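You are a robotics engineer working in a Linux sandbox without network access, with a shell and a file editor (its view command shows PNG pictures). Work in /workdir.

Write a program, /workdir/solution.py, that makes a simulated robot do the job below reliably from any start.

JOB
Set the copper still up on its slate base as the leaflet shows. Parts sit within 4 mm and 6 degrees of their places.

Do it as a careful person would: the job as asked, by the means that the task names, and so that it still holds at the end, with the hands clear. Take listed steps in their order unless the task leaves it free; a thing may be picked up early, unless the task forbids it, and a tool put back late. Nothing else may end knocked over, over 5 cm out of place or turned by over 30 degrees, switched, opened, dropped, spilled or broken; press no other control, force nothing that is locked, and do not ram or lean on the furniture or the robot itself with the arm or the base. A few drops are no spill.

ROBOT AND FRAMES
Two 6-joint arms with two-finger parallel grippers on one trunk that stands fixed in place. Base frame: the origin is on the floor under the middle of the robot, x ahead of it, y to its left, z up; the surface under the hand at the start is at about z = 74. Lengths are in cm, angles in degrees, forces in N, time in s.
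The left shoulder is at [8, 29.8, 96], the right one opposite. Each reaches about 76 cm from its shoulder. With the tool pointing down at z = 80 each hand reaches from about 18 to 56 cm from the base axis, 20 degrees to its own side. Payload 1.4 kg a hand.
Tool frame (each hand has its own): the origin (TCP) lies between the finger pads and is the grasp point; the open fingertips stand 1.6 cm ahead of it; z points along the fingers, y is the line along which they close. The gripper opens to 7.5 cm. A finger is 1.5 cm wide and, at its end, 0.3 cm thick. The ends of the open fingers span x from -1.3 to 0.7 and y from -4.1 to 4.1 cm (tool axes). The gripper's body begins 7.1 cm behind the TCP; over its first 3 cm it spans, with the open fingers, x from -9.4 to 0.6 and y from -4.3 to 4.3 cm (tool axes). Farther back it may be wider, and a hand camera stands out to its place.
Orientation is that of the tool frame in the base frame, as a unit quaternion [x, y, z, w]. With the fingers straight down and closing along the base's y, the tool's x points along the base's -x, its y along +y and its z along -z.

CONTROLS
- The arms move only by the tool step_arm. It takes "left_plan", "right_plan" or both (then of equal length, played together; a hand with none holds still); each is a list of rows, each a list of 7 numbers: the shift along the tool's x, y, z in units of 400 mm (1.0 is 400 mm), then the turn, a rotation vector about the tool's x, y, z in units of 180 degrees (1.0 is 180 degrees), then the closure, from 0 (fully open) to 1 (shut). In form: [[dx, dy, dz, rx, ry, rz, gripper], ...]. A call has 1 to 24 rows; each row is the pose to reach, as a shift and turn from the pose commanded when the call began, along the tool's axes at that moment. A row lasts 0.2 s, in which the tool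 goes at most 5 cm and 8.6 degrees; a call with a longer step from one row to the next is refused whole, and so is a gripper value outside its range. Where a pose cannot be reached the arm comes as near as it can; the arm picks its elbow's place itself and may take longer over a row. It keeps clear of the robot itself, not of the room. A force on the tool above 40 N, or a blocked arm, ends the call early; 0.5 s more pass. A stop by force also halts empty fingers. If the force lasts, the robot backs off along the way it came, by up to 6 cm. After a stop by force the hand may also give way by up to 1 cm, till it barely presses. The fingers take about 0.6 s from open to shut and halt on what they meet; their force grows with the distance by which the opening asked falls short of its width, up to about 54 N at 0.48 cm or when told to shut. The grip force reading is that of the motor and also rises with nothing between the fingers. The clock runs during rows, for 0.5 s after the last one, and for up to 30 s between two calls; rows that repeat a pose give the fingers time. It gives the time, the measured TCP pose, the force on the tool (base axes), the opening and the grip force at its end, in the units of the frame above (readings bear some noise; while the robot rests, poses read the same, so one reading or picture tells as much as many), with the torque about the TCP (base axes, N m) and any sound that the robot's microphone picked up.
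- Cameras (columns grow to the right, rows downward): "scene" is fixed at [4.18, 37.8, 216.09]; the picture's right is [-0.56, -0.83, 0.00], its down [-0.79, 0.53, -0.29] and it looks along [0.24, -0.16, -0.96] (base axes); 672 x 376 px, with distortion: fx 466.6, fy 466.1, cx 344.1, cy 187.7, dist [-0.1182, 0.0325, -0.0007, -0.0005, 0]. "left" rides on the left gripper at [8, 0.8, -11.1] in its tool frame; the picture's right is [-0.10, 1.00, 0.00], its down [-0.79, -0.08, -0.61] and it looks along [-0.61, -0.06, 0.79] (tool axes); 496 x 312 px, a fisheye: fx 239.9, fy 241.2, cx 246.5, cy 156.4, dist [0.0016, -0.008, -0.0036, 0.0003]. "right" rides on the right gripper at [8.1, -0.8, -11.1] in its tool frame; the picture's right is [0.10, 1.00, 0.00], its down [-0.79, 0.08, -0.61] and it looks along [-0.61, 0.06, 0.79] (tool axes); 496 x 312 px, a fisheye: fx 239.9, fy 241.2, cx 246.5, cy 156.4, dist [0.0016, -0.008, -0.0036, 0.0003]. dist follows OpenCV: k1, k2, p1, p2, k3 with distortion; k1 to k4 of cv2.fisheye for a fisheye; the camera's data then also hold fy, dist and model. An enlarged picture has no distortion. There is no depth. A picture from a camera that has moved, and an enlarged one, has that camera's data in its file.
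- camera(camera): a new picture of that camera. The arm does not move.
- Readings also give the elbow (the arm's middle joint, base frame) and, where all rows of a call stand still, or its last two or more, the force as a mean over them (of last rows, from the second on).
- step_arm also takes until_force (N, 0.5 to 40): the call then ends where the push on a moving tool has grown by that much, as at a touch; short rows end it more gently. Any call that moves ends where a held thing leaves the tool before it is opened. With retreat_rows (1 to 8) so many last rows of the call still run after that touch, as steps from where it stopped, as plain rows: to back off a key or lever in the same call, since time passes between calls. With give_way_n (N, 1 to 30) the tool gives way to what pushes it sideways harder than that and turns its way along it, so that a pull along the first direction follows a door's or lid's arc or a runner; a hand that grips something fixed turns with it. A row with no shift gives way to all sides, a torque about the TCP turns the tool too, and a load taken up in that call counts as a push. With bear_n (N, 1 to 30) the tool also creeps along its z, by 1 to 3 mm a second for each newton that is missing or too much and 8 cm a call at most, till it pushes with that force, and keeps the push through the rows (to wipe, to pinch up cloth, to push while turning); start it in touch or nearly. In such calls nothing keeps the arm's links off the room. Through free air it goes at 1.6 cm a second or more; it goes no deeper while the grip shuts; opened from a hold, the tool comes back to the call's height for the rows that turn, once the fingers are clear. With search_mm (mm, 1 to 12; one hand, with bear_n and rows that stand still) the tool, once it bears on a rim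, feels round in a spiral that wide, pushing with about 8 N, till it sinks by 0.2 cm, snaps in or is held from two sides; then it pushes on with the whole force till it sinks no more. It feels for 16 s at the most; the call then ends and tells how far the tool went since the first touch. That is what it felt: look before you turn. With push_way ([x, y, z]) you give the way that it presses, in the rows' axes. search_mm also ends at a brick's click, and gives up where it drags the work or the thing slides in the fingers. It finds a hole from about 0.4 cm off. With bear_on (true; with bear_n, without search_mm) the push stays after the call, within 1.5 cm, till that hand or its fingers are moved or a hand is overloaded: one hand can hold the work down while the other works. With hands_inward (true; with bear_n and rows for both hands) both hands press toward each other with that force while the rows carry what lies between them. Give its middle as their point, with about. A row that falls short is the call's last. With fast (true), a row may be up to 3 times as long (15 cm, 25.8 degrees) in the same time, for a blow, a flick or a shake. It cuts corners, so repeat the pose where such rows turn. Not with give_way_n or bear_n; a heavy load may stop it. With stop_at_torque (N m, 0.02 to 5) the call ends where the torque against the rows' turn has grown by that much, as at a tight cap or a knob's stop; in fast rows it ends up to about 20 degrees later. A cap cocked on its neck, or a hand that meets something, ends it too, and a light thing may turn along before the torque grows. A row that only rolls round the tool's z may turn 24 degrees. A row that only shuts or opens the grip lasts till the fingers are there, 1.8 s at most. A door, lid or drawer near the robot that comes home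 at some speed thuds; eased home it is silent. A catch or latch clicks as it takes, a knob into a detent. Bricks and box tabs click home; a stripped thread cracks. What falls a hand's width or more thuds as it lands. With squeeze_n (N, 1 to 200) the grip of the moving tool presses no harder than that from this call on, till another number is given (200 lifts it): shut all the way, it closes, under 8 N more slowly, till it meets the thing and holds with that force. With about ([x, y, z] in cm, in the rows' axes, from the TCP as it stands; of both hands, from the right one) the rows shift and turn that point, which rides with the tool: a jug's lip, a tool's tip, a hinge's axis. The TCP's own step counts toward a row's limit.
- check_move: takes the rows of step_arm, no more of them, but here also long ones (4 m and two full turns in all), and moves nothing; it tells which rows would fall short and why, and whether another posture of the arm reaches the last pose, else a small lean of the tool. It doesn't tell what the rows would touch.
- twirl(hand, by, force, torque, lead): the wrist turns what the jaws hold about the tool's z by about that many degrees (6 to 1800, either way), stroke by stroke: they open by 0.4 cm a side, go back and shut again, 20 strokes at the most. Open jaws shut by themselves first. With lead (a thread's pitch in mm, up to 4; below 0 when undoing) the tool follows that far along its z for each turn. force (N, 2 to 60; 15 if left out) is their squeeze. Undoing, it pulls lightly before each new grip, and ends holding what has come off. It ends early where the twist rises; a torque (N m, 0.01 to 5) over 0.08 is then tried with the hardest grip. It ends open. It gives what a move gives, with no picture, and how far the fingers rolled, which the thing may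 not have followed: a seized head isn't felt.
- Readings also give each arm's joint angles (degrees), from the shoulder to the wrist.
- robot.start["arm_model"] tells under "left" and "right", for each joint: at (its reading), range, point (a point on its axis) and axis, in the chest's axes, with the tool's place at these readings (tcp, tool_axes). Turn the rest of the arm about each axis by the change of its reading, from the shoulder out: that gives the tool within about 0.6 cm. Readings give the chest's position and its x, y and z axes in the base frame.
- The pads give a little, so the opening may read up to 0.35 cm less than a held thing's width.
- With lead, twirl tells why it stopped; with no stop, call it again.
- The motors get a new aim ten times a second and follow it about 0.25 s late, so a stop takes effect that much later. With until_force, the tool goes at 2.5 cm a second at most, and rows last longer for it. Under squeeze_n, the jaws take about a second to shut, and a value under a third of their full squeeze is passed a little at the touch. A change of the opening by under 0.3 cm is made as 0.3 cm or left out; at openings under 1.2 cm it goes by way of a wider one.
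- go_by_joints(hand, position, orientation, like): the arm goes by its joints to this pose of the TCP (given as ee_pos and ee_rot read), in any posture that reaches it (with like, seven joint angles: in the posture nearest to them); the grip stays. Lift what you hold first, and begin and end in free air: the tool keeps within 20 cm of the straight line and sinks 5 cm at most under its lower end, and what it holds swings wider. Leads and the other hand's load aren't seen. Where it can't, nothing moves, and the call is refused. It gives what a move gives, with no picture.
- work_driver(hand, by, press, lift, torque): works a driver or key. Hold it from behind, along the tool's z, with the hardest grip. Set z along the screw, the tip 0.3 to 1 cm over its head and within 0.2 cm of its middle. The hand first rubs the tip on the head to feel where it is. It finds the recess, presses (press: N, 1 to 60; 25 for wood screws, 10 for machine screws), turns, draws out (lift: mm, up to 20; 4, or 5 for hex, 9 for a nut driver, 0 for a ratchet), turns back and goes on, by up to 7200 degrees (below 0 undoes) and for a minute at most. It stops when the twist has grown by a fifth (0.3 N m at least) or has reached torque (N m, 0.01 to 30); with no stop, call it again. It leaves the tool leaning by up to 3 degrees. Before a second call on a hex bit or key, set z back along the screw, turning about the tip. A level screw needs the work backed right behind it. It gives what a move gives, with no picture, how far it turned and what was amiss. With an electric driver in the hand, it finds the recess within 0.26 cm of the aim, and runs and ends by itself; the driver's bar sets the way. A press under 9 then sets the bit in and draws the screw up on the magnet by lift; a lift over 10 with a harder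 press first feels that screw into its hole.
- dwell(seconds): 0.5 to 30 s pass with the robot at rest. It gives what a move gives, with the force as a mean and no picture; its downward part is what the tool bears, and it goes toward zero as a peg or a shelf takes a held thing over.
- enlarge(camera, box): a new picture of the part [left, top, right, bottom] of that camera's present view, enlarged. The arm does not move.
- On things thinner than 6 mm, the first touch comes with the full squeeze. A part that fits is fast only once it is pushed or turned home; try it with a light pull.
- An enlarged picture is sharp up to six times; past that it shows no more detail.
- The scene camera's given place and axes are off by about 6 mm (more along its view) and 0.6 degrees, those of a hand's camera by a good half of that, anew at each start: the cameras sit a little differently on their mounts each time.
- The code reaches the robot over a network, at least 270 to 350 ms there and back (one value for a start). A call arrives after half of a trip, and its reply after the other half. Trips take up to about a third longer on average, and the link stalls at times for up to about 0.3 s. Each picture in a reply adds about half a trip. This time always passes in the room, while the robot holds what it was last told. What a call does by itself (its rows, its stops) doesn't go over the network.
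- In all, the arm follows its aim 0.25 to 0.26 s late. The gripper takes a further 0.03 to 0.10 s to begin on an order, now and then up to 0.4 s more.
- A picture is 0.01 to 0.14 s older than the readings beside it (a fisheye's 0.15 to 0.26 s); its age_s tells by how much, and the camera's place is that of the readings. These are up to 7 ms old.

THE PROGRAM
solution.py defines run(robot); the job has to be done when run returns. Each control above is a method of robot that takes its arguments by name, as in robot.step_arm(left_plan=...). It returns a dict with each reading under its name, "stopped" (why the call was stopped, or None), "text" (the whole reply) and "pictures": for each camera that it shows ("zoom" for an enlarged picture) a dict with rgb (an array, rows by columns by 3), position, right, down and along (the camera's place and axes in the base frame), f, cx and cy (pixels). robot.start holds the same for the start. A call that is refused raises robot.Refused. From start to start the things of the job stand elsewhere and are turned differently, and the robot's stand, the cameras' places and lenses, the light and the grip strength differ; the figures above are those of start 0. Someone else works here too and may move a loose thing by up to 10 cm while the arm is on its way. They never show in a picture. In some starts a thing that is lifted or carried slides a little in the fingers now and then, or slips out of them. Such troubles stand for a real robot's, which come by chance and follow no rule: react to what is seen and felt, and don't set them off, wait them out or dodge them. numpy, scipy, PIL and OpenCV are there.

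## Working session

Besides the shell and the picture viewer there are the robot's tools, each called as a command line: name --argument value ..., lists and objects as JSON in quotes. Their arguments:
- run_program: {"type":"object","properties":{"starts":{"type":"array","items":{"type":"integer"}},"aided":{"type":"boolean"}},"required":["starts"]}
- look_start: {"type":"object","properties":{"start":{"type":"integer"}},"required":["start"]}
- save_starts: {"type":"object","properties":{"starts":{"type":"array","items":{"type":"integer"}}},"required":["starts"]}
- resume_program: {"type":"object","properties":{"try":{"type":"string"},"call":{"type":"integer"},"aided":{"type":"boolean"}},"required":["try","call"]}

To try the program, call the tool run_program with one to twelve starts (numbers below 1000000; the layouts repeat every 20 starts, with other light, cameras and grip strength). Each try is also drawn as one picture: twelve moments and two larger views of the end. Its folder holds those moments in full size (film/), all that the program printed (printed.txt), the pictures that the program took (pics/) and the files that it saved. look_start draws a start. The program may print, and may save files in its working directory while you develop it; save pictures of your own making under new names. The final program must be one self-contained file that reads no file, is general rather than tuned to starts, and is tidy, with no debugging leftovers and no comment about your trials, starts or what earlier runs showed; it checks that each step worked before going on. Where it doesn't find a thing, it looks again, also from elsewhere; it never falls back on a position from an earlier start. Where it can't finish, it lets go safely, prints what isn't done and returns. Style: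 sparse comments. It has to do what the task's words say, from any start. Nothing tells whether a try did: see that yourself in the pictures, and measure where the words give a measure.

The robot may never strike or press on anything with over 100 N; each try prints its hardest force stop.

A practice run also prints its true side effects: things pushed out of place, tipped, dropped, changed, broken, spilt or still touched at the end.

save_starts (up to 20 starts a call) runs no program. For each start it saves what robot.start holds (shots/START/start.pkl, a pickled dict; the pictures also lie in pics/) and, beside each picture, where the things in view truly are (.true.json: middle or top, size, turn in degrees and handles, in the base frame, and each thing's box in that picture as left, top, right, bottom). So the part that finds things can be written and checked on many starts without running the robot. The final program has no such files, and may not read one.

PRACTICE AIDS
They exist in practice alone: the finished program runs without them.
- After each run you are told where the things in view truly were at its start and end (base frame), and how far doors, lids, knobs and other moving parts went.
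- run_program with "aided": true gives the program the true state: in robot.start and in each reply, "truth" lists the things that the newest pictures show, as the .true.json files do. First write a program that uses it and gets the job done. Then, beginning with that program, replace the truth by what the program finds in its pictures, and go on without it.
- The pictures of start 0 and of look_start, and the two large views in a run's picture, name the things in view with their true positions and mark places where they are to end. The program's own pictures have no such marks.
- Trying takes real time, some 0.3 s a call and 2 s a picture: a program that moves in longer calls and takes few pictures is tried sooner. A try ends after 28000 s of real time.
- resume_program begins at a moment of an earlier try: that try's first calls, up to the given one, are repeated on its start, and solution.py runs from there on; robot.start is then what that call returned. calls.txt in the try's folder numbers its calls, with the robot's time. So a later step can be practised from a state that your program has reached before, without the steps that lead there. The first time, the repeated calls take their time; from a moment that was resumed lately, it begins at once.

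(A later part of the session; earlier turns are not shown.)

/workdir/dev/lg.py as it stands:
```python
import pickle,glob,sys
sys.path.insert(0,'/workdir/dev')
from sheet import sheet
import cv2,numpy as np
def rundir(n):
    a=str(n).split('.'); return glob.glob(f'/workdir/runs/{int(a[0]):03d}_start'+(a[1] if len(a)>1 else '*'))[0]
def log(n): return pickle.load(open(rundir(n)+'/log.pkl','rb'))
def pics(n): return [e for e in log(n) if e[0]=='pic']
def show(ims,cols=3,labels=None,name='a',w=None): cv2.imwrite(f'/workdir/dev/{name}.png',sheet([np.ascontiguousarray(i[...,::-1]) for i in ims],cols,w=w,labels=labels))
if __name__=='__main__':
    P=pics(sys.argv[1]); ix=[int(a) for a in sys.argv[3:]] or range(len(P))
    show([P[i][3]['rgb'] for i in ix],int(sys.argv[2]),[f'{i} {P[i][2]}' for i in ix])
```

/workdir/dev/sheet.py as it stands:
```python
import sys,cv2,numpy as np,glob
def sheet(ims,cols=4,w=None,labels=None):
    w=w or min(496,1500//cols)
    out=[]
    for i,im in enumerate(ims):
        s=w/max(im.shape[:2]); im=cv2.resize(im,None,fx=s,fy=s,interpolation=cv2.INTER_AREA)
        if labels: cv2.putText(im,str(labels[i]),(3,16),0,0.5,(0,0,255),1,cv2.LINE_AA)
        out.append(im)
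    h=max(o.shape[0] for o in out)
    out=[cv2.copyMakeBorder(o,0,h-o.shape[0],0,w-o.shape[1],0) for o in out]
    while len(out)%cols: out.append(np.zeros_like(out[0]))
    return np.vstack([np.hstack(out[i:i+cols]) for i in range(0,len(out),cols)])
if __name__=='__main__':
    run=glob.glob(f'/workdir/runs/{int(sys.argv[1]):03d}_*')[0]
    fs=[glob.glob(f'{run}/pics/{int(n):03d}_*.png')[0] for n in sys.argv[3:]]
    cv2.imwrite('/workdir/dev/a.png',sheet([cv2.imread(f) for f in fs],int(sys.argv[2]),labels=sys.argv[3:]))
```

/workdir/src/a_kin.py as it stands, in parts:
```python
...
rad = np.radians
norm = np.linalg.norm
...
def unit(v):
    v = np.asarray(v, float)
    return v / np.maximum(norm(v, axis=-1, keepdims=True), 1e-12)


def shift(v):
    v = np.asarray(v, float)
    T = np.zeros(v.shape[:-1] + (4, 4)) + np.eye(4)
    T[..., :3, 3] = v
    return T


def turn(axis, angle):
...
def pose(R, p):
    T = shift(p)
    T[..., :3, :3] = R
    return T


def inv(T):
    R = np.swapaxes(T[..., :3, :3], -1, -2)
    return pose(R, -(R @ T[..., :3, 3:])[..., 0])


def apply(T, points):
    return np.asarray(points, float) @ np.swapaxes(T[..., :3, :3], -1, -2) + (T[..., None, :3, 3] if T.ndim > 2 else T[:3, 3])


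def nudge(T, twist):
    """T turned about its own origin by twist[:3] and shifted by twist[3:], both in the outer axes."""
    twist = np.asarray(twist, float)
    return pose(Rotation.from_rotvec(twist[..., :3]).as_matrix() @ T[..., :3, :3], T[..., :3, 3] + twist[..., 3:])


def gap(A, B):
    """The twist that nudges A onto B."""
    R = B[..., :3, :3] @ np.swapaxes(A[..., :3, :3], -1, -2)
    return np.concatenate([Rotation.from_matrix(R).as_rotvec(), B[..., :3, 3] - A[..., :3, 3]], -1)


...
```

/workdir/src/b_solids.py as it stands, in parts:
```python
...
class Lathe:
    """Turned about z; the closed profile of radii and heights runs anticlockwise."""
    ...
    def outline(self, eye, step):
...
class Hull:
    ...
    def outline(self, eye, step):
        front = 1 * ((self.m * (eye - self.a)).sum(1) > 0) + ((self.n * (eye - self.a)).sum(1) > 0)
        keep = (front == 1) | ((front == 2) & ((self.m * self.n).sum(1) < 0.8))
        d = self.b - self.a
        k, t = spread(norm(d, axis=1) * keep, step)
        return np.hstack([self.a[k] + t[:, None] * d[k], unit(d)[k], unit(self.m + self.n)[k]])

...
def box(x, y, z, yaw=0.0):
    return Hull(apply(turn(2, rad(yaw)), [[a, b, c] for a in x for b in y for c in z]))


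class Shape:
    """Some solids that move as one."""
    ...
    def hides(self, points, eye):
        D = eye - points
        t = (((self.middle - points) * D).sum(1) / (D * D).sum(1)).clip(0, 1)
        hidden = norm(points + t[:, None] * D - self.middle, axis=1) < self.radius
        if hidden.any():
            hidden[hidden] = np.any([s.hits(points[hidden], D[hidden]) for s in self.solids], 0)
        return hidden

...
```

View /workdir/dev/a.png

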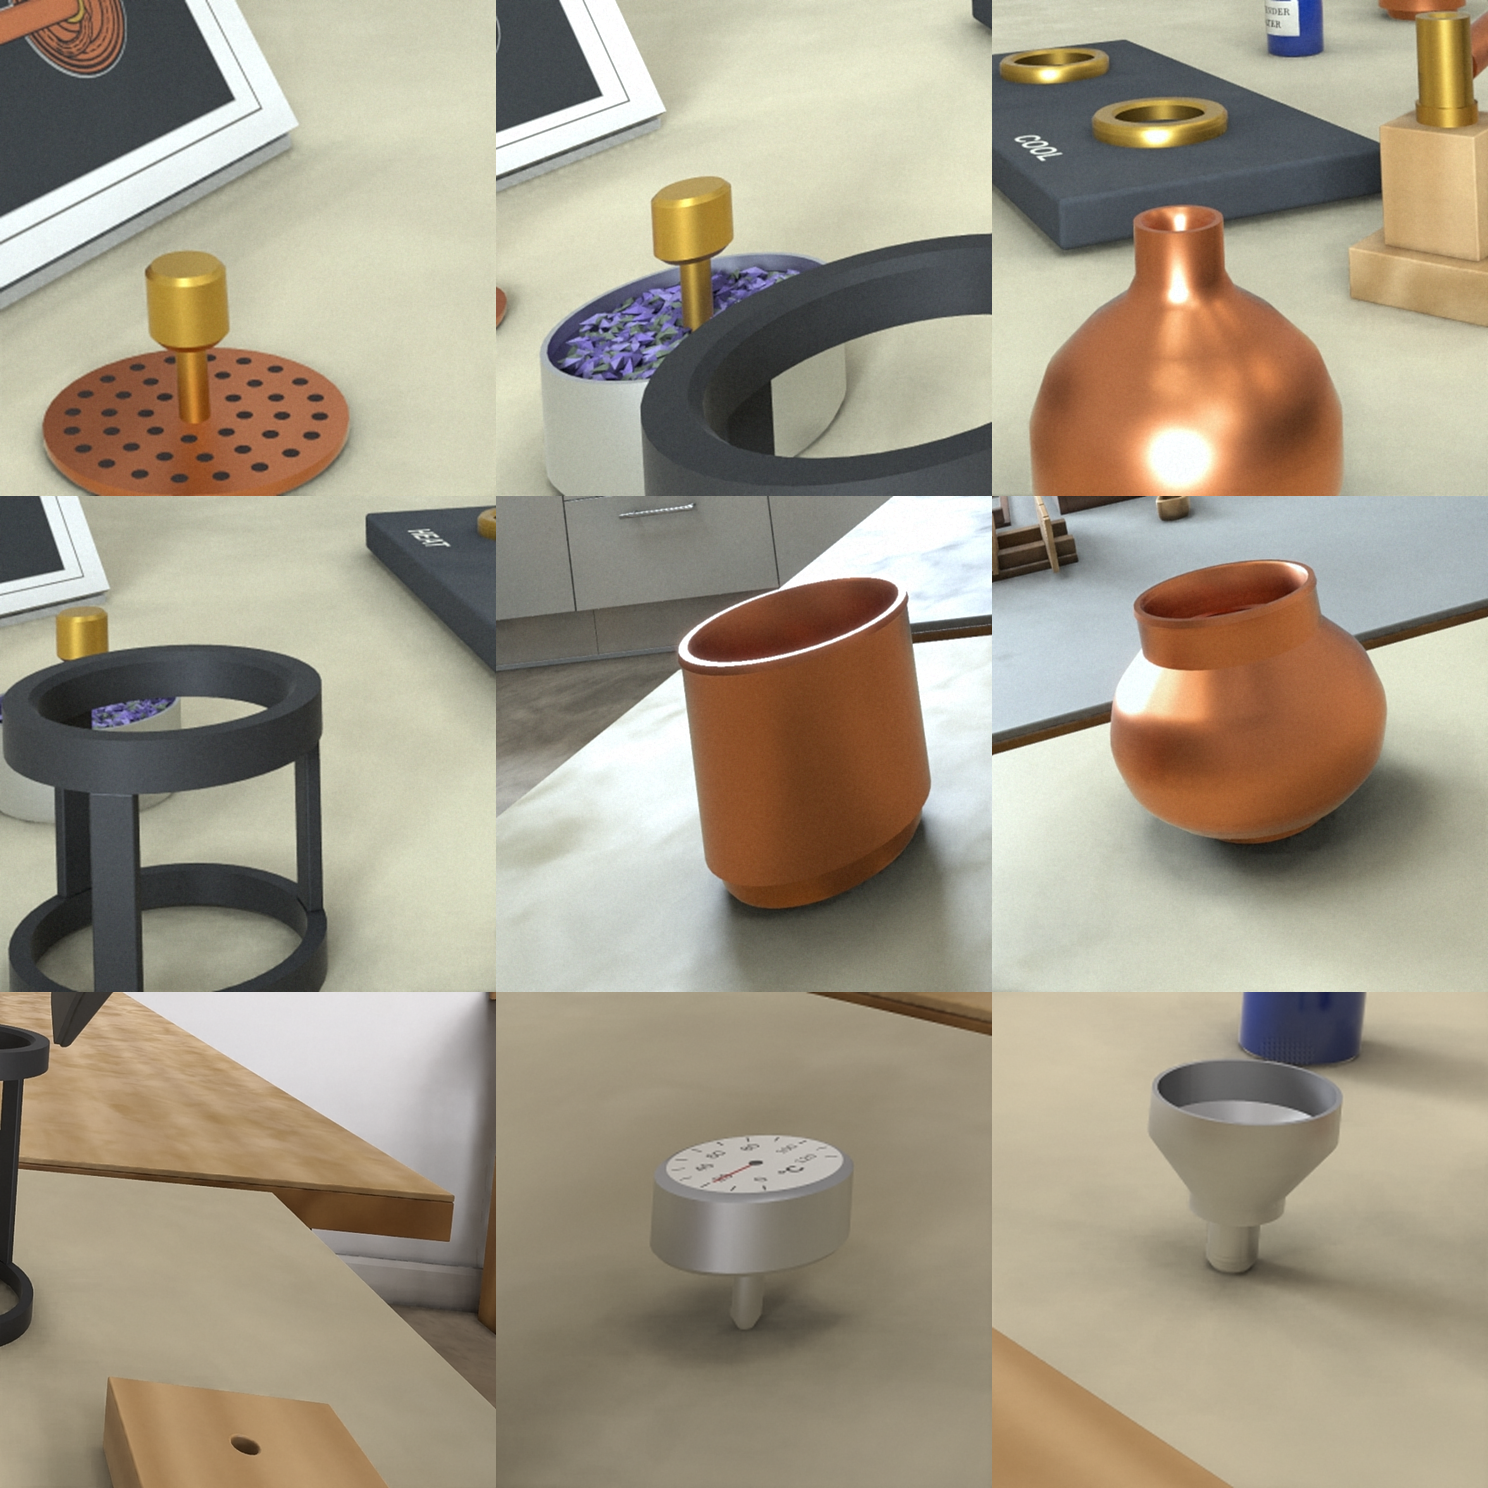

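```bash
cd /workdir/src; cat > c_match.py <<'E'
from b_solids import *  # dev


# ---------------------------------------------------------------- matching shapes to pictures
# Poses here are in the camera's axes; blockers are (shape, pose) pairs that may stand in front.

OPPONENT = np.array([[0.33, 0.6, 0.3], [0.33, -0.6, 0.3], [0.33, 0.0, -0.6]], np.float32)


def sample(image, at):
    at = np.asarray(at, np.float32)
    return cv2.remap(image, at.reshape(len(at), -1, 2), None, cv2.INTER_LINEAR).reshape(at.shape[:-1] + image.shape[2:])


def doubled(n):
    return np.column_stack([n[:, 0] ** 2 - n[:, 1] ** 2, 2 * n[:, 0] * n[:, 1]])


class Match:
    """A fitted pose, with how much of the outline the picture bears out and the normal equations there."""

    def __init__(self, T, score=0.0, count=0, H=None, b=None):
        self.T, self.score, self.count, self.H, self.b = T, score, count, H, b


class Picture:
    def __init__(self, shot):
        self.rgb = shot["rgb"].astype(np.float32)
        self.f, self.centre = shot["f"], np.array([shot["cx"], shot["cy"]])
        self.size = np.array(self.rgb.shape[1::-1])
        self.levels = {}

    def edges(self, level):
        """The squared gradient with its angle doubled, and the value that counts as a faint edge."""
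        if level not in self.levels:
            tone = self.rgb @ OPPONENT
            for _ in range(level):
                tone = cv2.pyrDown(tone)
            tone = cv2.GaussianBlur(tone, (0, 0), 0.6 if level else 0.9)
            gx, gy = (cv2.Scharr(tone, cv2.CV_32F, *d, scale=1 / 32) for d in ((1, 0), (0, 1)))
            field = np.dstack([(gx * gx - gy * gy).sum(2), 2 * (gx * gy).sum(2)])
            self.levels[level] = field, np.clip(8 * np.median(norm(field[::3, ::3], axis=2)), 2 + 2 * level, 12)
        return self.levels[level]

    def project(self, X):
        return X[..., :2] / np.maximum(X[..., 2:], 0.1) * self.f + self.centre

    def shows(self, X, blockers, border=3):
        u = self.project(X)
        ok = ((u > border) & (u < self.size - 1 - border)).all(1) & (X[:, 2] > 1)
        for shape, T in blockers:
            back = inv(T)
            ok[ok] = ~shape.hides(apply(back, X[ok]), back[:3, 3])
        return ok

    def scale(self, shape, T):
        return self.f / max(apply(T, shape.middle)[2], 5)

    def contour(self, shape, T, blockers, step):
        """The visible outline: pixels, their normals, and how a twist moves them along these."""
        rows = shape.outline(inv(T)[:3, 3], step / self.scale(shape, T))
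        X, t = apply(T, rows[:, :3]), rows[:, 3:6] @ T[:3, :3].T
        ok = self.shows(X + 0.03 * rows[:, 6:] @ T[:3, :3].T, blockers)
        X, t = X[ok], t[ok]
        n = unit(t[:, :2] * X[:, 2:] - X[:, :2] * t[:, 2:])[:, ::-1] * [1, -1]
        g = np.column_stack([n, -(n * X[:, :2]).sum(1) / X[:, 2]]) * self.f / X[:, 2:]
        return self.project(X), n, np.hstack([np.cross(X - T[:3, 3], g), g])

    def crossings(self, u, n, reach, level):
        """Offsets and strengths of the clearest edges along each normal."""
        field, faint = self.edges(level)
        s = np.arange(-int(reach / 2 ** level) - 2, int(reach / 2 ** level) + 3)
        at = u[:, None] / 2 ** level + s[:, None] * n[:, None]
        along = 1.5 * n[:, None, ::-1] * [1, -1]
        m = sum(sample(field, at + k * along) for k in (-1, 0, 1)) / 3
        m = np.sqrt(np.maximum((m * doubled(n)[:, None]).sum(2), 0))
        a, b, c = m[:, :-2], m[:, 1:-1], m[:, 2:]
        strength = ((b >= a) & (b > c)) * b * b / (b * b + faint)
        offset = (s[1:-1] + np.clip(0.5 * (a - c) / (a - 2 * b + c - 1e-6), -1, 1)) * 2 ** level
        best = np.argsort(-strength, 1)[:, :6]
        return np.take_along_axis(offset, best, 1), np.take_along_axis(strength, best, 1)

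    def slide(self, u, n, spread_px, level, count):
        """The shifts at which an outline lies best on the picture's edges."""
        field, faint = self.edges(level)
        u, reach = u / 2 ** level, int(min(3 * spread_px, self.size[0]) / 2 ** level) + 2
        low = np.floor(u.min(0)).astype(int)
        w, h = np.ceil(u.max(0)).astype(int) - low + 1
        template = np.zeros((h, w, 2), np.float32)
        np.add.at(template, tuple((np.round(u).astype(int) - low).T[::-1]), doubled(n) / len(u))
        crop = cv2.warpAffine(field, np.column_stack([np.eye(2), reach - low]), (int(w + 2 * reach), int(h + 2 * reach)))
        crop = cv2.GaussianBlur(crop / (norm(crop, axis=2, keepdims=True) + 3 * faint).astype(np.float32), (0, 0), 0.8)
        d = np.mgrid[-reach:reach + 1, -reach:reach + 1][::-1].transpose(1, 2, 0) * 2 ** level
        score = cv2.matchTemplate(crop, template, cv2.TM_CCORR) - 0.008 * ((d / spread_px) ** 2).sum(2)
        peaks = (score >= cv2.dilate(score, np.ones((5, 5)))) & (score >= score.max() - 0.25 * abs(score.max()))
        return d[peaks][np.argsort(-score[peaks])[:count]]

    def polish(self, shape, T, guess, stiffness, blockers, step, widths, level, starts):
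        """Draws the outline onto the edges within ever narrower widths, from several starting twists."""
        u, n, J = self.contour(shape, T, blockers, step)
        if len(u) < 12:
            return Match(T)
        offset, strength = self.crossings(u, n, 2.5 * widths[0] + np.abs(J @ starts.T).max(), level)
        off, x = gap(guess, T), starts.copy()
        worth = min(1, 40 / len(u))
        for width in widths:
            r = offset - (x @ J.T)[..., None]
            k = strength * np.exp(-0.5 * (r / width) ** 2)
            total = k.sum(2)
            w = total / (total + 0.15) * worth / width ** 2
            H = np.einsum("hn,ni,nj->hij", w, J, J, optimize=True)
            b = (w * (k * offset).sum(2) / (total + 1e-9)) @ J
            x = np.linalg.solve(H + stiffness, (b - stiffness @ off)[..., None])[..., 0]
        r = offset - (x @ J.T)[..., None]
        score = (strength * np.exp(-0.5 * (r / (1.3 * width)) ** 2)).max(2).mean(1)
        best = np.argmax(score - 0.004 * (((x + off) @ stiffness) * (x + off)).sum(1))
        return Match(nudge(T, x[best]), score[best], len(u) * step, H[best], b[best] - H[best] @ x[best])

    def fit(self, shape, guess, cov, blockers=(), tries=2):
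        scale = self.scale(shape, guess)
        size = scale * shape.radius
        step = np.clip(min(size, 250) / 22, 2.5, 8)
        u, n, J = self.contour(shape, guess, blockers, step)
        if len(u) < 12:
            return Match(guess)
        stiffness = np.linalg.inv(cov + 1e-8 * np.eye(6))
        doubt = np.sqrt(np.percentile(((J @ cov) * J).sum(1), 90))
        level = int(np.clip(np.log2(max(min(size / 22, doubt), 1)), 0, 3))
        middle = apply(guess, shape.middle)
        shifts = self.slide(u, n, doubt, level, tries) if doubt > 2 else [(0, 0)]
        ray = np.r_[0, 0, 0, unit(middle)]
        depths = np.linspace(-1, 1, 5)[:, None] * ray * min(1.5 * np.sqrt(ray @ cov @ ray), 0.1 * norm(middle))
        fine = np.hypot(0.6, 0.012 * scale)
        coarse = max(np.clip(doubt, 0, size / 25), 1.3 * fine)
        found = []
        for du, dv in shifts:
            m = Match(nudge(guess, [0, 0, 0, du / scale, dv / scale, 0]))
            for widths, lev, starts in ((np.geomspace(coarse, max(coarse / 2.5, fine), 7), max(level - 1, 0), depths),
                                        (np.geomspace(max(coarse / 2.5, 1.5 * fine), fine, 6), 0, np.zeros((1, 6)))):
                m = self.polish(shape, m.T, guess, stiffness, blockers, step, widths, lev, starts)
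            found.append(m)
        return max(found, key=lambda m: m.score - 0.004 * gap(guess, m.T) @ stiffness @ gap(guess, m.T))
E
cat > ../dev/shapes0.py <<'E'
import sys; sys.path.insert(0,'/workdir/src')
from c_match import *
def knob(z): return Lathe(0,z-2.4, .25,z-2.4, .25,z-1.3, .6,z-1.3, .7,z-1.2, .7,z-.1, .6,z, 0,z)
def tripod(h,y0=0): return Shape(Lathe(2.75,0, 2.95,0, 2.95,.6, 2.6,.6, 2.6,.15), Lathe(2.15,h-1, 2.95,h-1, 2.95,h, 2.4,h, 2.15,h-.25),*[box((2.65,2.92),(-.42,.42),(.6,h-1),a+y0) for a in (0,120,240)])
S={
'spirit burner':Shape(Lathe(0,0, 1.65,0, 1.8,.15, 1.8,2.15, 1.6,2.35, .5,2.6, .5,3.05, .33,3.05, .33,3.6, 0,3.6)),
'blue bottle':Shape(Lathe(0,0, 1.45,0, 1.6,.15, 1.6,3.6, 1.35,4.2, .85,4.5, .85,5.5, .7,5.5, .55,5.35, .55,4.3, 0,4.3)),
'bottle funnel':Shape(Lathe(0,0, .33,0, .48,.15, .48,1, .9,1, .9,1.3, 1.85,2.6, 1.85,3.3, 1.72,3.3, 1.72,2.62, .7,1.35, 0,1.35)),
'low tripod':tripod(5.4),'tall tripod':tripod(9.8),
'copper pot':Shape(Lathe(0,0, 1.85,0, 2.05,.6, 2.7,.6, 3.7,1.4, 4.3,2.5, 4.3,3.2, 3.8,4.3, 2.75,5.2, 2.75,6.4, 2.85,6.4, 2.85,6.6, 2.55,6.6, 2.55,5.5, 2.15,5.5, 2.15,1, 0,1)),
'cooling bucket':Shape(Lathe(0,0, 1.85,0, 2.05,.6, 2.75,.6, 2.75,6.8, 2.85,6.8, 2.85,7, 2.55,7, 2.55,1, 0,1)),
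'steam plate':Shape(Lathe(0,0, 2.4,0, 2.45,.05, 2.45,.2, 0,.2),knob(2.7)),
'copper column':Shape(Lathe(2.1,0, 2.3,0, 2.45,.8, 2.75,.8, 2.75,5.6, 2.85,5.6, 2.85,5.8, 2.55,5.8, 2.55,2.2, 2.1,2.2)),
'lavender basket':Shape(Lathe(0,0, 2.35,0, 2.45,.1, 2.45,2.1, 2.33,2.1, 2.33,1.8, 0,1.8),knob(4.5)),
'copper dome':Shape(Lathe(0,0, 2.3,0, 2.45,.8, 2.75,.8, 2.95,1.6, 2.9,2.3, 2.6,3.2, 1.9,3.9, 1.2,4.35, .95,4.5, .95,5.8, .8,5.8, .58,5.58, .58,4.6, 0,4.6)),
'dial thermometer':Shape(Lathe(0,0, .1,0, .25,.3, .25,1.2, 1.5,1.2, 1.6,1.3, 1.6,2.55, 1.43,2.7, 0,2.7)),
'heat':Shape(Lathe(1.9,1.5, 2.5,1.5, 2.5,2.3, 2.35,2.5, 2.1,2.5, 1.9,2.3)),
'cool':Shape(Lathe(1.7,1.5, 2.5,1.5, 2.5,2.3, 2.35,2.5, 1.9,2.5, 1.7,2.3)),
}
E
cat > ../dev/vis.py <<'E'
from lg import *
sys.path.insert(0,'/workdir/src')
from c_match import *
np.set_printoptions(precision=2,suppress=True,linewidth=200)
def rot(v): return Rotation.from_rotvec(v).as_matrix()
E={'left':(rot(np.radians([4.5,2.1,-2.1])),np.array([0,.4,-.9])),'right':(rot(np.radians([-.4,-2.2,.3])),np.array([-.2,.3,-.1]))}
def cam0(e):
    p=e[3];h=e[1];C=np.array([p['right'],p['down'],p['along']]);tcp=np.array(e[4][h+'_ee_pos'])
    return pose(E[h][0]@C.T, tcp+E[h][1]+E[h][0]@(p['position']-tcp))
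def draw(pic,items,k=1,blockers=(),flip=False,im=None,col=(255,0,0),step=5):
    if im is None: im=cv2.resize(pic.rgb.astype('u1'),None,fx=k,fy=k,interpolation=cv2.INTER_CUBIC)
    for shape,T in items:
        for u in pic.contour(shape,T,blockers,step/k)[0]: cv2.circle(im,tuple((((u+.5)*k-.5)*16).astype(int)),10,col,-1,cv2.LINE_AA,4)
    return im[::-1,::-1] if flip else im
def true_pose(e,name):
    T={t['name']:t for t in e[5]}
    if name in('heat','cool'):
        b=T['slate base']; return shift([*b['centre'][:2],74])@turn(2,rad(b['yaw']))@shift([6.5 if name=='cool' else -6.5,0,0])
    if name not in T: return None
    t=T[name]; return shift([*t['centre'][:2],74])@turn(2,rad(t['yaw']))
E
cat > ../dev/f1.py <<'E'
from vis import *
from shapes0 import S
import time
ims=[];lab=[];out={}
for i,e in enumerate(pics(7)):
    n=e[2][0]
    if n not in S: continue
    W=true_pose(e,n)
    if W is None: continue
    pic=Picture(e[3]); G=inv(cam0(e))@W; t=time.time()
    ms=[pic.fit(S[n],G@turn(2,rad(y)),np.diag([.02]*3+[.9]*3)**2) for y in (range(0,120,10) if 'tripod' in n else [0])]
    m=max(ms,key=lambda m:m.score)
    print(i,n,'%.2f'%m.score,ms.index(m),np.degrees(gap(G,m.T)[:3]),gap(G,m.T)[3:],'%.2f'%(time.time()-t))
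    out[i]=m.T; ims.append(draw(pic,[(S[n],m.T)],flip=True,col=(0,255,0)));lab.append(f'{i} {m.score:.2f}')
pickle.dump(out,open('f1.pkl','wb'))
show(ims,7,lab,w=280)
E
cd ../dev; rm -f a.png; python3 f1.py
```

```text
1 cool 0.34 0 [ 1.37 -0.16  0.02] [ 0.15 -0.19  0.59] 0.06
2 lavender basket 0.26 0 [-0.3  -0.13 -0.21] [-0.56  0.93  0.27] 0.03
3 copper dome 0.52 0 [-3.49  0.17 -0.4 ] [0.5  0.22 1.74] 0.03
4 low tripod 0.26 3 [  2.23  23.03 -18.89] [0.14 0.62 1.28] 0.29
5 spirit burner 0.21 0 [-0.33 -0.68 -1.08] [-1.17  1.63 -0.02] 0.03
6 copper column 0.29 0 [-1.79 -1.24 -1.83] [-1.64  1.52  2.02] 0.04
7 copper pot 0.27 0 [-0.22 -0.18 -0.23] [-1.47  1.05  1.01] 0.05
9 cool 0.36 0 [-0.61  0.01 -0.4 ] [-0.31  0.04  0.23] 0.03
10 steam plate 0.45 0 [-2.39  0.44  0.6 ] [1.24 0.25 0.07] 0.03
11 lavender basket 0.64 0 [-1.39  0.34  0.58] [0.45 0.37 0.32] 0.03
12 copper dome 0.43 0 [0.92 0.24 1.73] [ 1.71 -0.36 -0.87] 0.03
13 low tripod 0.33 3 [ 2.61 29.1  -4.52] [ 1.52 -0.56 -0.89] 0.23
14 spirit burner 0.59 0 [2.55 0.43 2.72] [ 1.58 -1.79 -2.19] 0.04
15 copper column 0.32 0 [-0.29  0.32  1.32] [ 2.68 -0.48 -0.2 ] 0.03
16 copper pot 0.49 0 [1.05 0.67 4.15] [ 2.71 -0.44 -0.2 ] 0.04
17 cool 0.40 0 [ 1.45 -0.05  0.27] [ 0.08 -0.59 -1.03] 0.03
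18 steam plate 0.57 0 [ 2.02 -0.1   2.6 ] [ 1.1  -1.01 -2.21] 0.03
19 lavender basket 0.33 0 [ 2.58 -0.09  0.98] [ 1.25 -1.35 -0.75] 0.04
20 copper dome 0.31 0 [ 3.86 -0.25  0.66] [ 1.15 -1.82 -2.86] 0.03
21 low tripod 0.25 3 [ 3.42 29.66  0.52] [ 1.61 -1.21 -1.97] 0.25
22 spirit burner 0.47 0 [ 1.43  0.02 -2.72] [ 0.03 -1.62  0.2 ] 0.03
23 copper column 0.65 0 [-2.78  0.62 -2.99] [-0.63 -1.22  1.2 ] 0.03
24 copper pot 0.40 0 [-1.82  0.45 -2.13] [-0.61 -0.03  1.01] 0.03
25 tall tripod 0.55 3 [ -2.74  21.53 -20.  ] [0.46 0.09 0.47] 0.22
26 dial thermometer 0.76 0 [-1.83 -0.24 -0.08] [0.25 0.08 0.69] 0.03
27 cooling bucket 0.56 0 [-0.07 -0.09 -0.1 ] [ 0.31 -0.18  0.3 ] 0.03
28 bottle funnel 0.64 0 [ 0.54 -0.19 -0.27] [ 0.41 -0.21  0.63] 0.03
29 blue bottle 0.76 0 [ 0.51 -0.23 -0.24] [ 0.19 -0.28  0.37] 0.03
31 tall tripod 0.50 3 [-1.82 29.36 -3.11] [ 0.34 -0.14 -0.19] 0.25
32 dial thermometer 0.65 0 [0.19 0.13 0.83] [ 0.62 -0.54  0.09] 0.03
33 cooling bucket 0.50 0 [0.5 0.1 0.6] [ 0.41 -0.45 -0.16] 0.03
34 bottle funnel 0.53 0 [1.2  0.09 0.14] [ 0.58 -0.77  0.27] 0.03
35 blue bottle 0.66 0 [-0.68 -0.01  0.26] [ 0.46 -0.55  0.33] 0.03
37 heat 0.39 0 [-1.04 -0.02  0.44] [ 0.12 -0.46  0.73] 0.03
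38 tall tripod 0.60 3 [-1.46 30.7  -1.75] [-0.38 -0.29  0.59] 0.19
39 dial thermometer 0.51 0 [0.56 0.02 0.22] [ 0.14 -0.34  0.01] 0.03
40 cooling bucket 0.57 0 [-0.54 -0.06  0.32] [ 0.5  -0.06 -0.15] 0.03
41 bottle funnel 0.53 0 [-0.94 -0.09  0.04] [0.26 0.43 1.23] 0.03
42 blue bottle 0.67 0 [0.88 0.07 0.51] [ 0.48 -0.45  0.09] 0.03
44 heat 0.38 0 [-0.46 -0.05  0.04] [ 0.28 -0.11 -0.23] 0.03
```

View /workdir/dev/a.png

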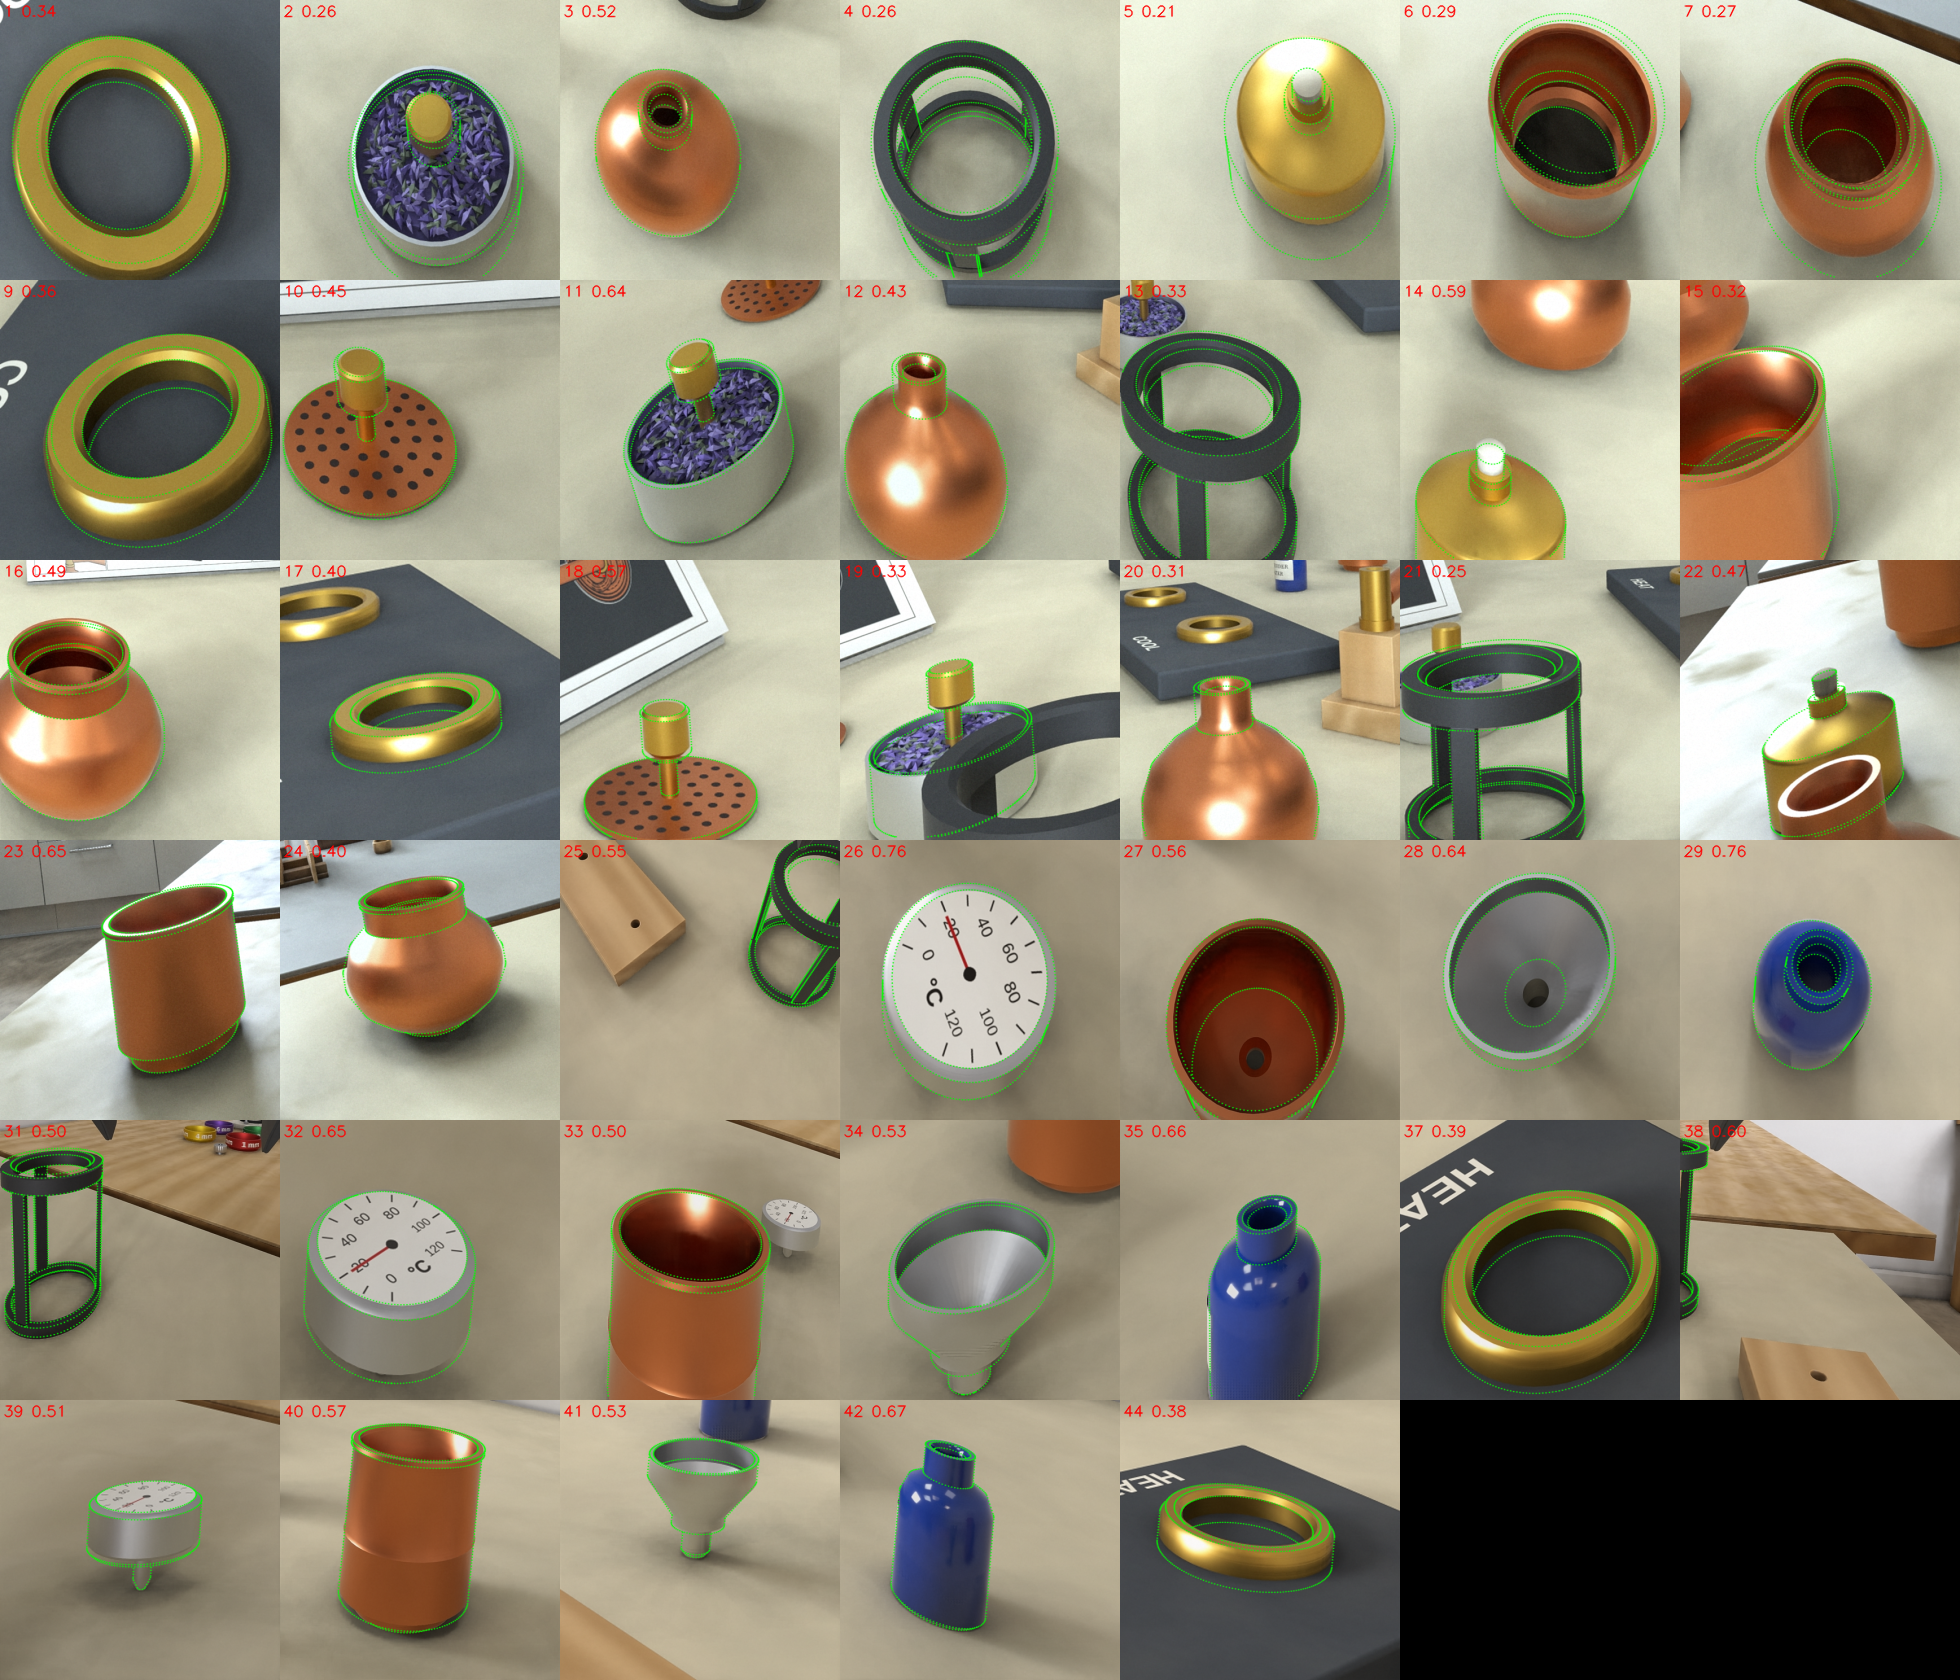

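```bash
cd /workdir/dev; cat > refine.py <<'E'
from vis import *
import b_solids
from scipy.spatial import cKDTree
_sp=b_solids.spread; tape=[]; mode=[None,0]
def sp(l,s):
    if mode[0]=='play': mode[1]+=1; return tape[mode[1]-1]
    r=_sp(l,s)
    if mode[0]=='rec': tape.append(r)
    return r
b_solids.spread=sp
def refine(make,p0,sig,views,widths=(.08,.06,.04,.03,.02,.015,.012),rotsig=.02):
    """views: [pic,T,guess,blockers]; make(p)->Shape"""
    p=np.array(p0,float); p0=p.copy(); sig=np.array(sig,float); m=len(p); free=np.nonzero(sig>0)[0]; dl=.002
    for wd in widths:
        sh=make(p); pert=[make(p+dl*np.eye(m)[j]) for j in free]; data=[]
        for v in views:
            pic,T,G,bl=v; sc=pic.scale(sh,T); eye=inv(T)[:3,3]; step=5/sc
            tape.clear(); mode[0]='rec'; rows=sh.outline(eye,step); mode[0]=None
            X=apply(T,rows[:,:3]); ok=pic.shows(X+.03*rows[:,6:]@T[:3,:3].T,bl); rows=rows[ok];X=X[ok]
            t=rows[:,3:6]@T[:3,:3].T; n=unit(t[:,:2]*X[:,2:]-X[:,:2]*t[:,2:])[:,::-1]*[1,-1]
            g=np.column_stack([n,-(n*X[:,:2]).sum(1)/X[:,2]])*pic.f/X[:,2:]; J=np.hstack([np.cross(X-T[:3,3],g),g]); K=np.zeros((len(X),len(free)))
            for j,s2 in enumerate(pert):
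                mode[:]=['play',0]; r2=np.vstack([s.outline(eye,step) for s in s2.solids]); mode[0]=None
                d,i=cKDTree(r2[:,:6]*[1,1,1,.1,.1,.1]).query(rows[:,:6]*[1,1,1,.1,.1,.1])
                K[:,j]=((r2[i,:3]-rows[:,:3])@T[:3,:3].T*g).sum(1)/dl*(d<15*dl)
            w=np.hypot(.6,wd*sc); off,st=pic.crossings(pic.project(X),n,3*w,0); data.append([J,K,off,st,w,np.zeros(6)])
        dp=np.zeros(len(free))
        for it in range(8):
            A=np.diag(1/sig[free]**2); B=-A@(p-p0)[free]; back=[]
            for v,(J,K,off,st,w,x) in zip(views,data):
                r=off-(J@x+K@dp)[:,None]; k=st*np.exp(-.5*(r/w)**2); tot=k.sum(1); ww=tot/(tot+.15)/w**2*.3; tg=(k*off).sum(1)/(tot+1e-9)
                P=np.diag([1/rotsig**2]*3+[.3]*3); H=J.T@(J*ww[:,None])+P; b=J.T@(ww*tg)-P@gap(v[2],v[1]); C=J.T@(K*ww[:,None]); Hi=np.linalg.inv(H)
                A+=K.T@(K*ww[:,None])-C.T@Hi@C; B+=K.T@(ww*tg)-C.T@Hi@b; back.append((Hi,b,C))
            dp=np.linalg.solve(A,B)
            for d,(Hi,b,C) in zip(data,back): d[5]=Hi@(b-C@dp)
        p[free]+=dp
        for v,d in zip(views,data): v[1]=nudge(v[1],d[5])
    sd=np.zeros(m); sd[free]=np.sqrt(np.diag(np.linalg.inv(A)))
    return p,sd
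def lathe_params(shape,s=.12):
    L=[x for x in shape.solids if isinstance(x,Lathe)]; other=[x for x in shape.solids if not isinstance(x,Lathe)]
    P=np.vstack([l.p for l in L]); rs=np.unique(P[:,0].round(4)); zs=np.unique(P[:,1].round(4))
    idx=[np.column_stack([np.searchsorted(rs,l.p[:,0].round(4)),len(rs)+np.searchsorted(zs,l.p[:,1].round(4))]) for l in L]
    sig=np.full(len(rs)+len(zs),s); sig[0]*=rs[0]>0; sig[len(rs)]=0; sig[len(rs)-1]=.005; sig[-1]=.03
    return (lambda p:Shape(*[Lathe(*p[i].ravel(),at=l.at) for i,l in zip(idx,L)],*other)),np.r_[rs,zs],sig,idx
def fmt(p,sd,idx,s=.12): return ' | '.join(', '.join(','.join(('%.2f'%p[k]).rstrip('0').rstrip('.')+('?' if sd[k]>s*.4 else '') for k in v) for v in i) for i in idx)
E
cat > f2.py <<'E'
from refine import *
from shapes0 import S
P=pics(7); ims=[];lab=[]
for n in sys.argv[1:] or S:
    n=[k for k in S if n in k][0]; views=[];ids=[]
    for i,e in enumerate(P):
        if e[2][0]!=n or i in (19,22,38): continue
        pic=Picture(e[3]); G=inv(cam0(e))@true_pose(e,n)@turn(2,rad(30)); ray=unit(G[:3,3])
        ms=[pic.fit(S[n],nudge(G,[0,0,0,*(ray*d)]),np.diag([.015]*3+[1]*3)**2) for d in np.arange(-3,3.1,.75)]
        views.append([pic,max(ms,key=lambda m:m.score).T,G,()]); ids.append(i)
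    make,p0,sig,idx=lathe_params(S[n]); 
    if n in('heat','cool'): sig[len(p0)-3:]=[.3,.2,0]
    p,sd=refine(make,p0,sig,views); sh=make(p)
    print(n,fmt(p,sd,idx))
    for i,v in zip(ids,views):
        m=v[0].fit(sh,v[1],np.diag([.002]*3+[.01]*3)**2); ims.append(draw(v[0],[(sh,v[1])],flip=True,col=(0,255,0),step=7)); lab.append(f'{i} {m.score:.2f}')
show(ims,4,lab,w=496)
E
sed -i 's/1.9,1.5, 2.5,1.5,/1.9,1.7, 2.5,1.7,/; s/1.7,1.5, 2.5,1.5,/1.7,1.7, 2.5,1.7,/' shapes0.py; rm -f a.png; python3 f2.py pot bucket column dome low
```

```text
copper pot 0,0, 2.22,0, 2.05?,0.61, 3.08,0.61, 3.95,1.45, 4.3,2.58, 4.3,2.98, 3.98,4.08, 2.84,5.25, 2.84,6.45, 2.88,6.45, 2.88,6.68, 2.66,6.68, 2.66,5.21, 2.26,5.21, 2.26,0.97?, 0,0.97?
cooling bucket 0,0, 2.13?,0, 2.05?,0.42, 2.81,0.42, 2.81,6.82, 2.85,6.82, 2.85,7.04, 2.63,7.04, 2.63,0.88, 0,0.88
copper column 2.13,0, 2.38,0, 2.45?,0.79, 2.8,0.79, 2.8,5.58, 2.85,5.58, 2.85,5.81, 2.62,5.81, 2.62,2.03, 2.13,2.03
copper dome 0,0, 2.34,0, 2.45?,0.82?, 2.84,0.82?, 2.94,1.78?, 2.9,2.23?, 2.61,3.07, 1.86?,3.86?, 1.19?,4.34?, 0.78,4.49, 0.78,5.8, 0.8?,5.8, 0.51,5.5?, 0.51,4.63?, 0,4.63?
low tripod 2.68,0, 2.97,0, 2.97,0.77, 2.59,0.77, 2.59,0.07 | 2.34,4.48, 2.97,4.48, 2.97,5.38, 2.49,5.38, 2.34,5.23
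```

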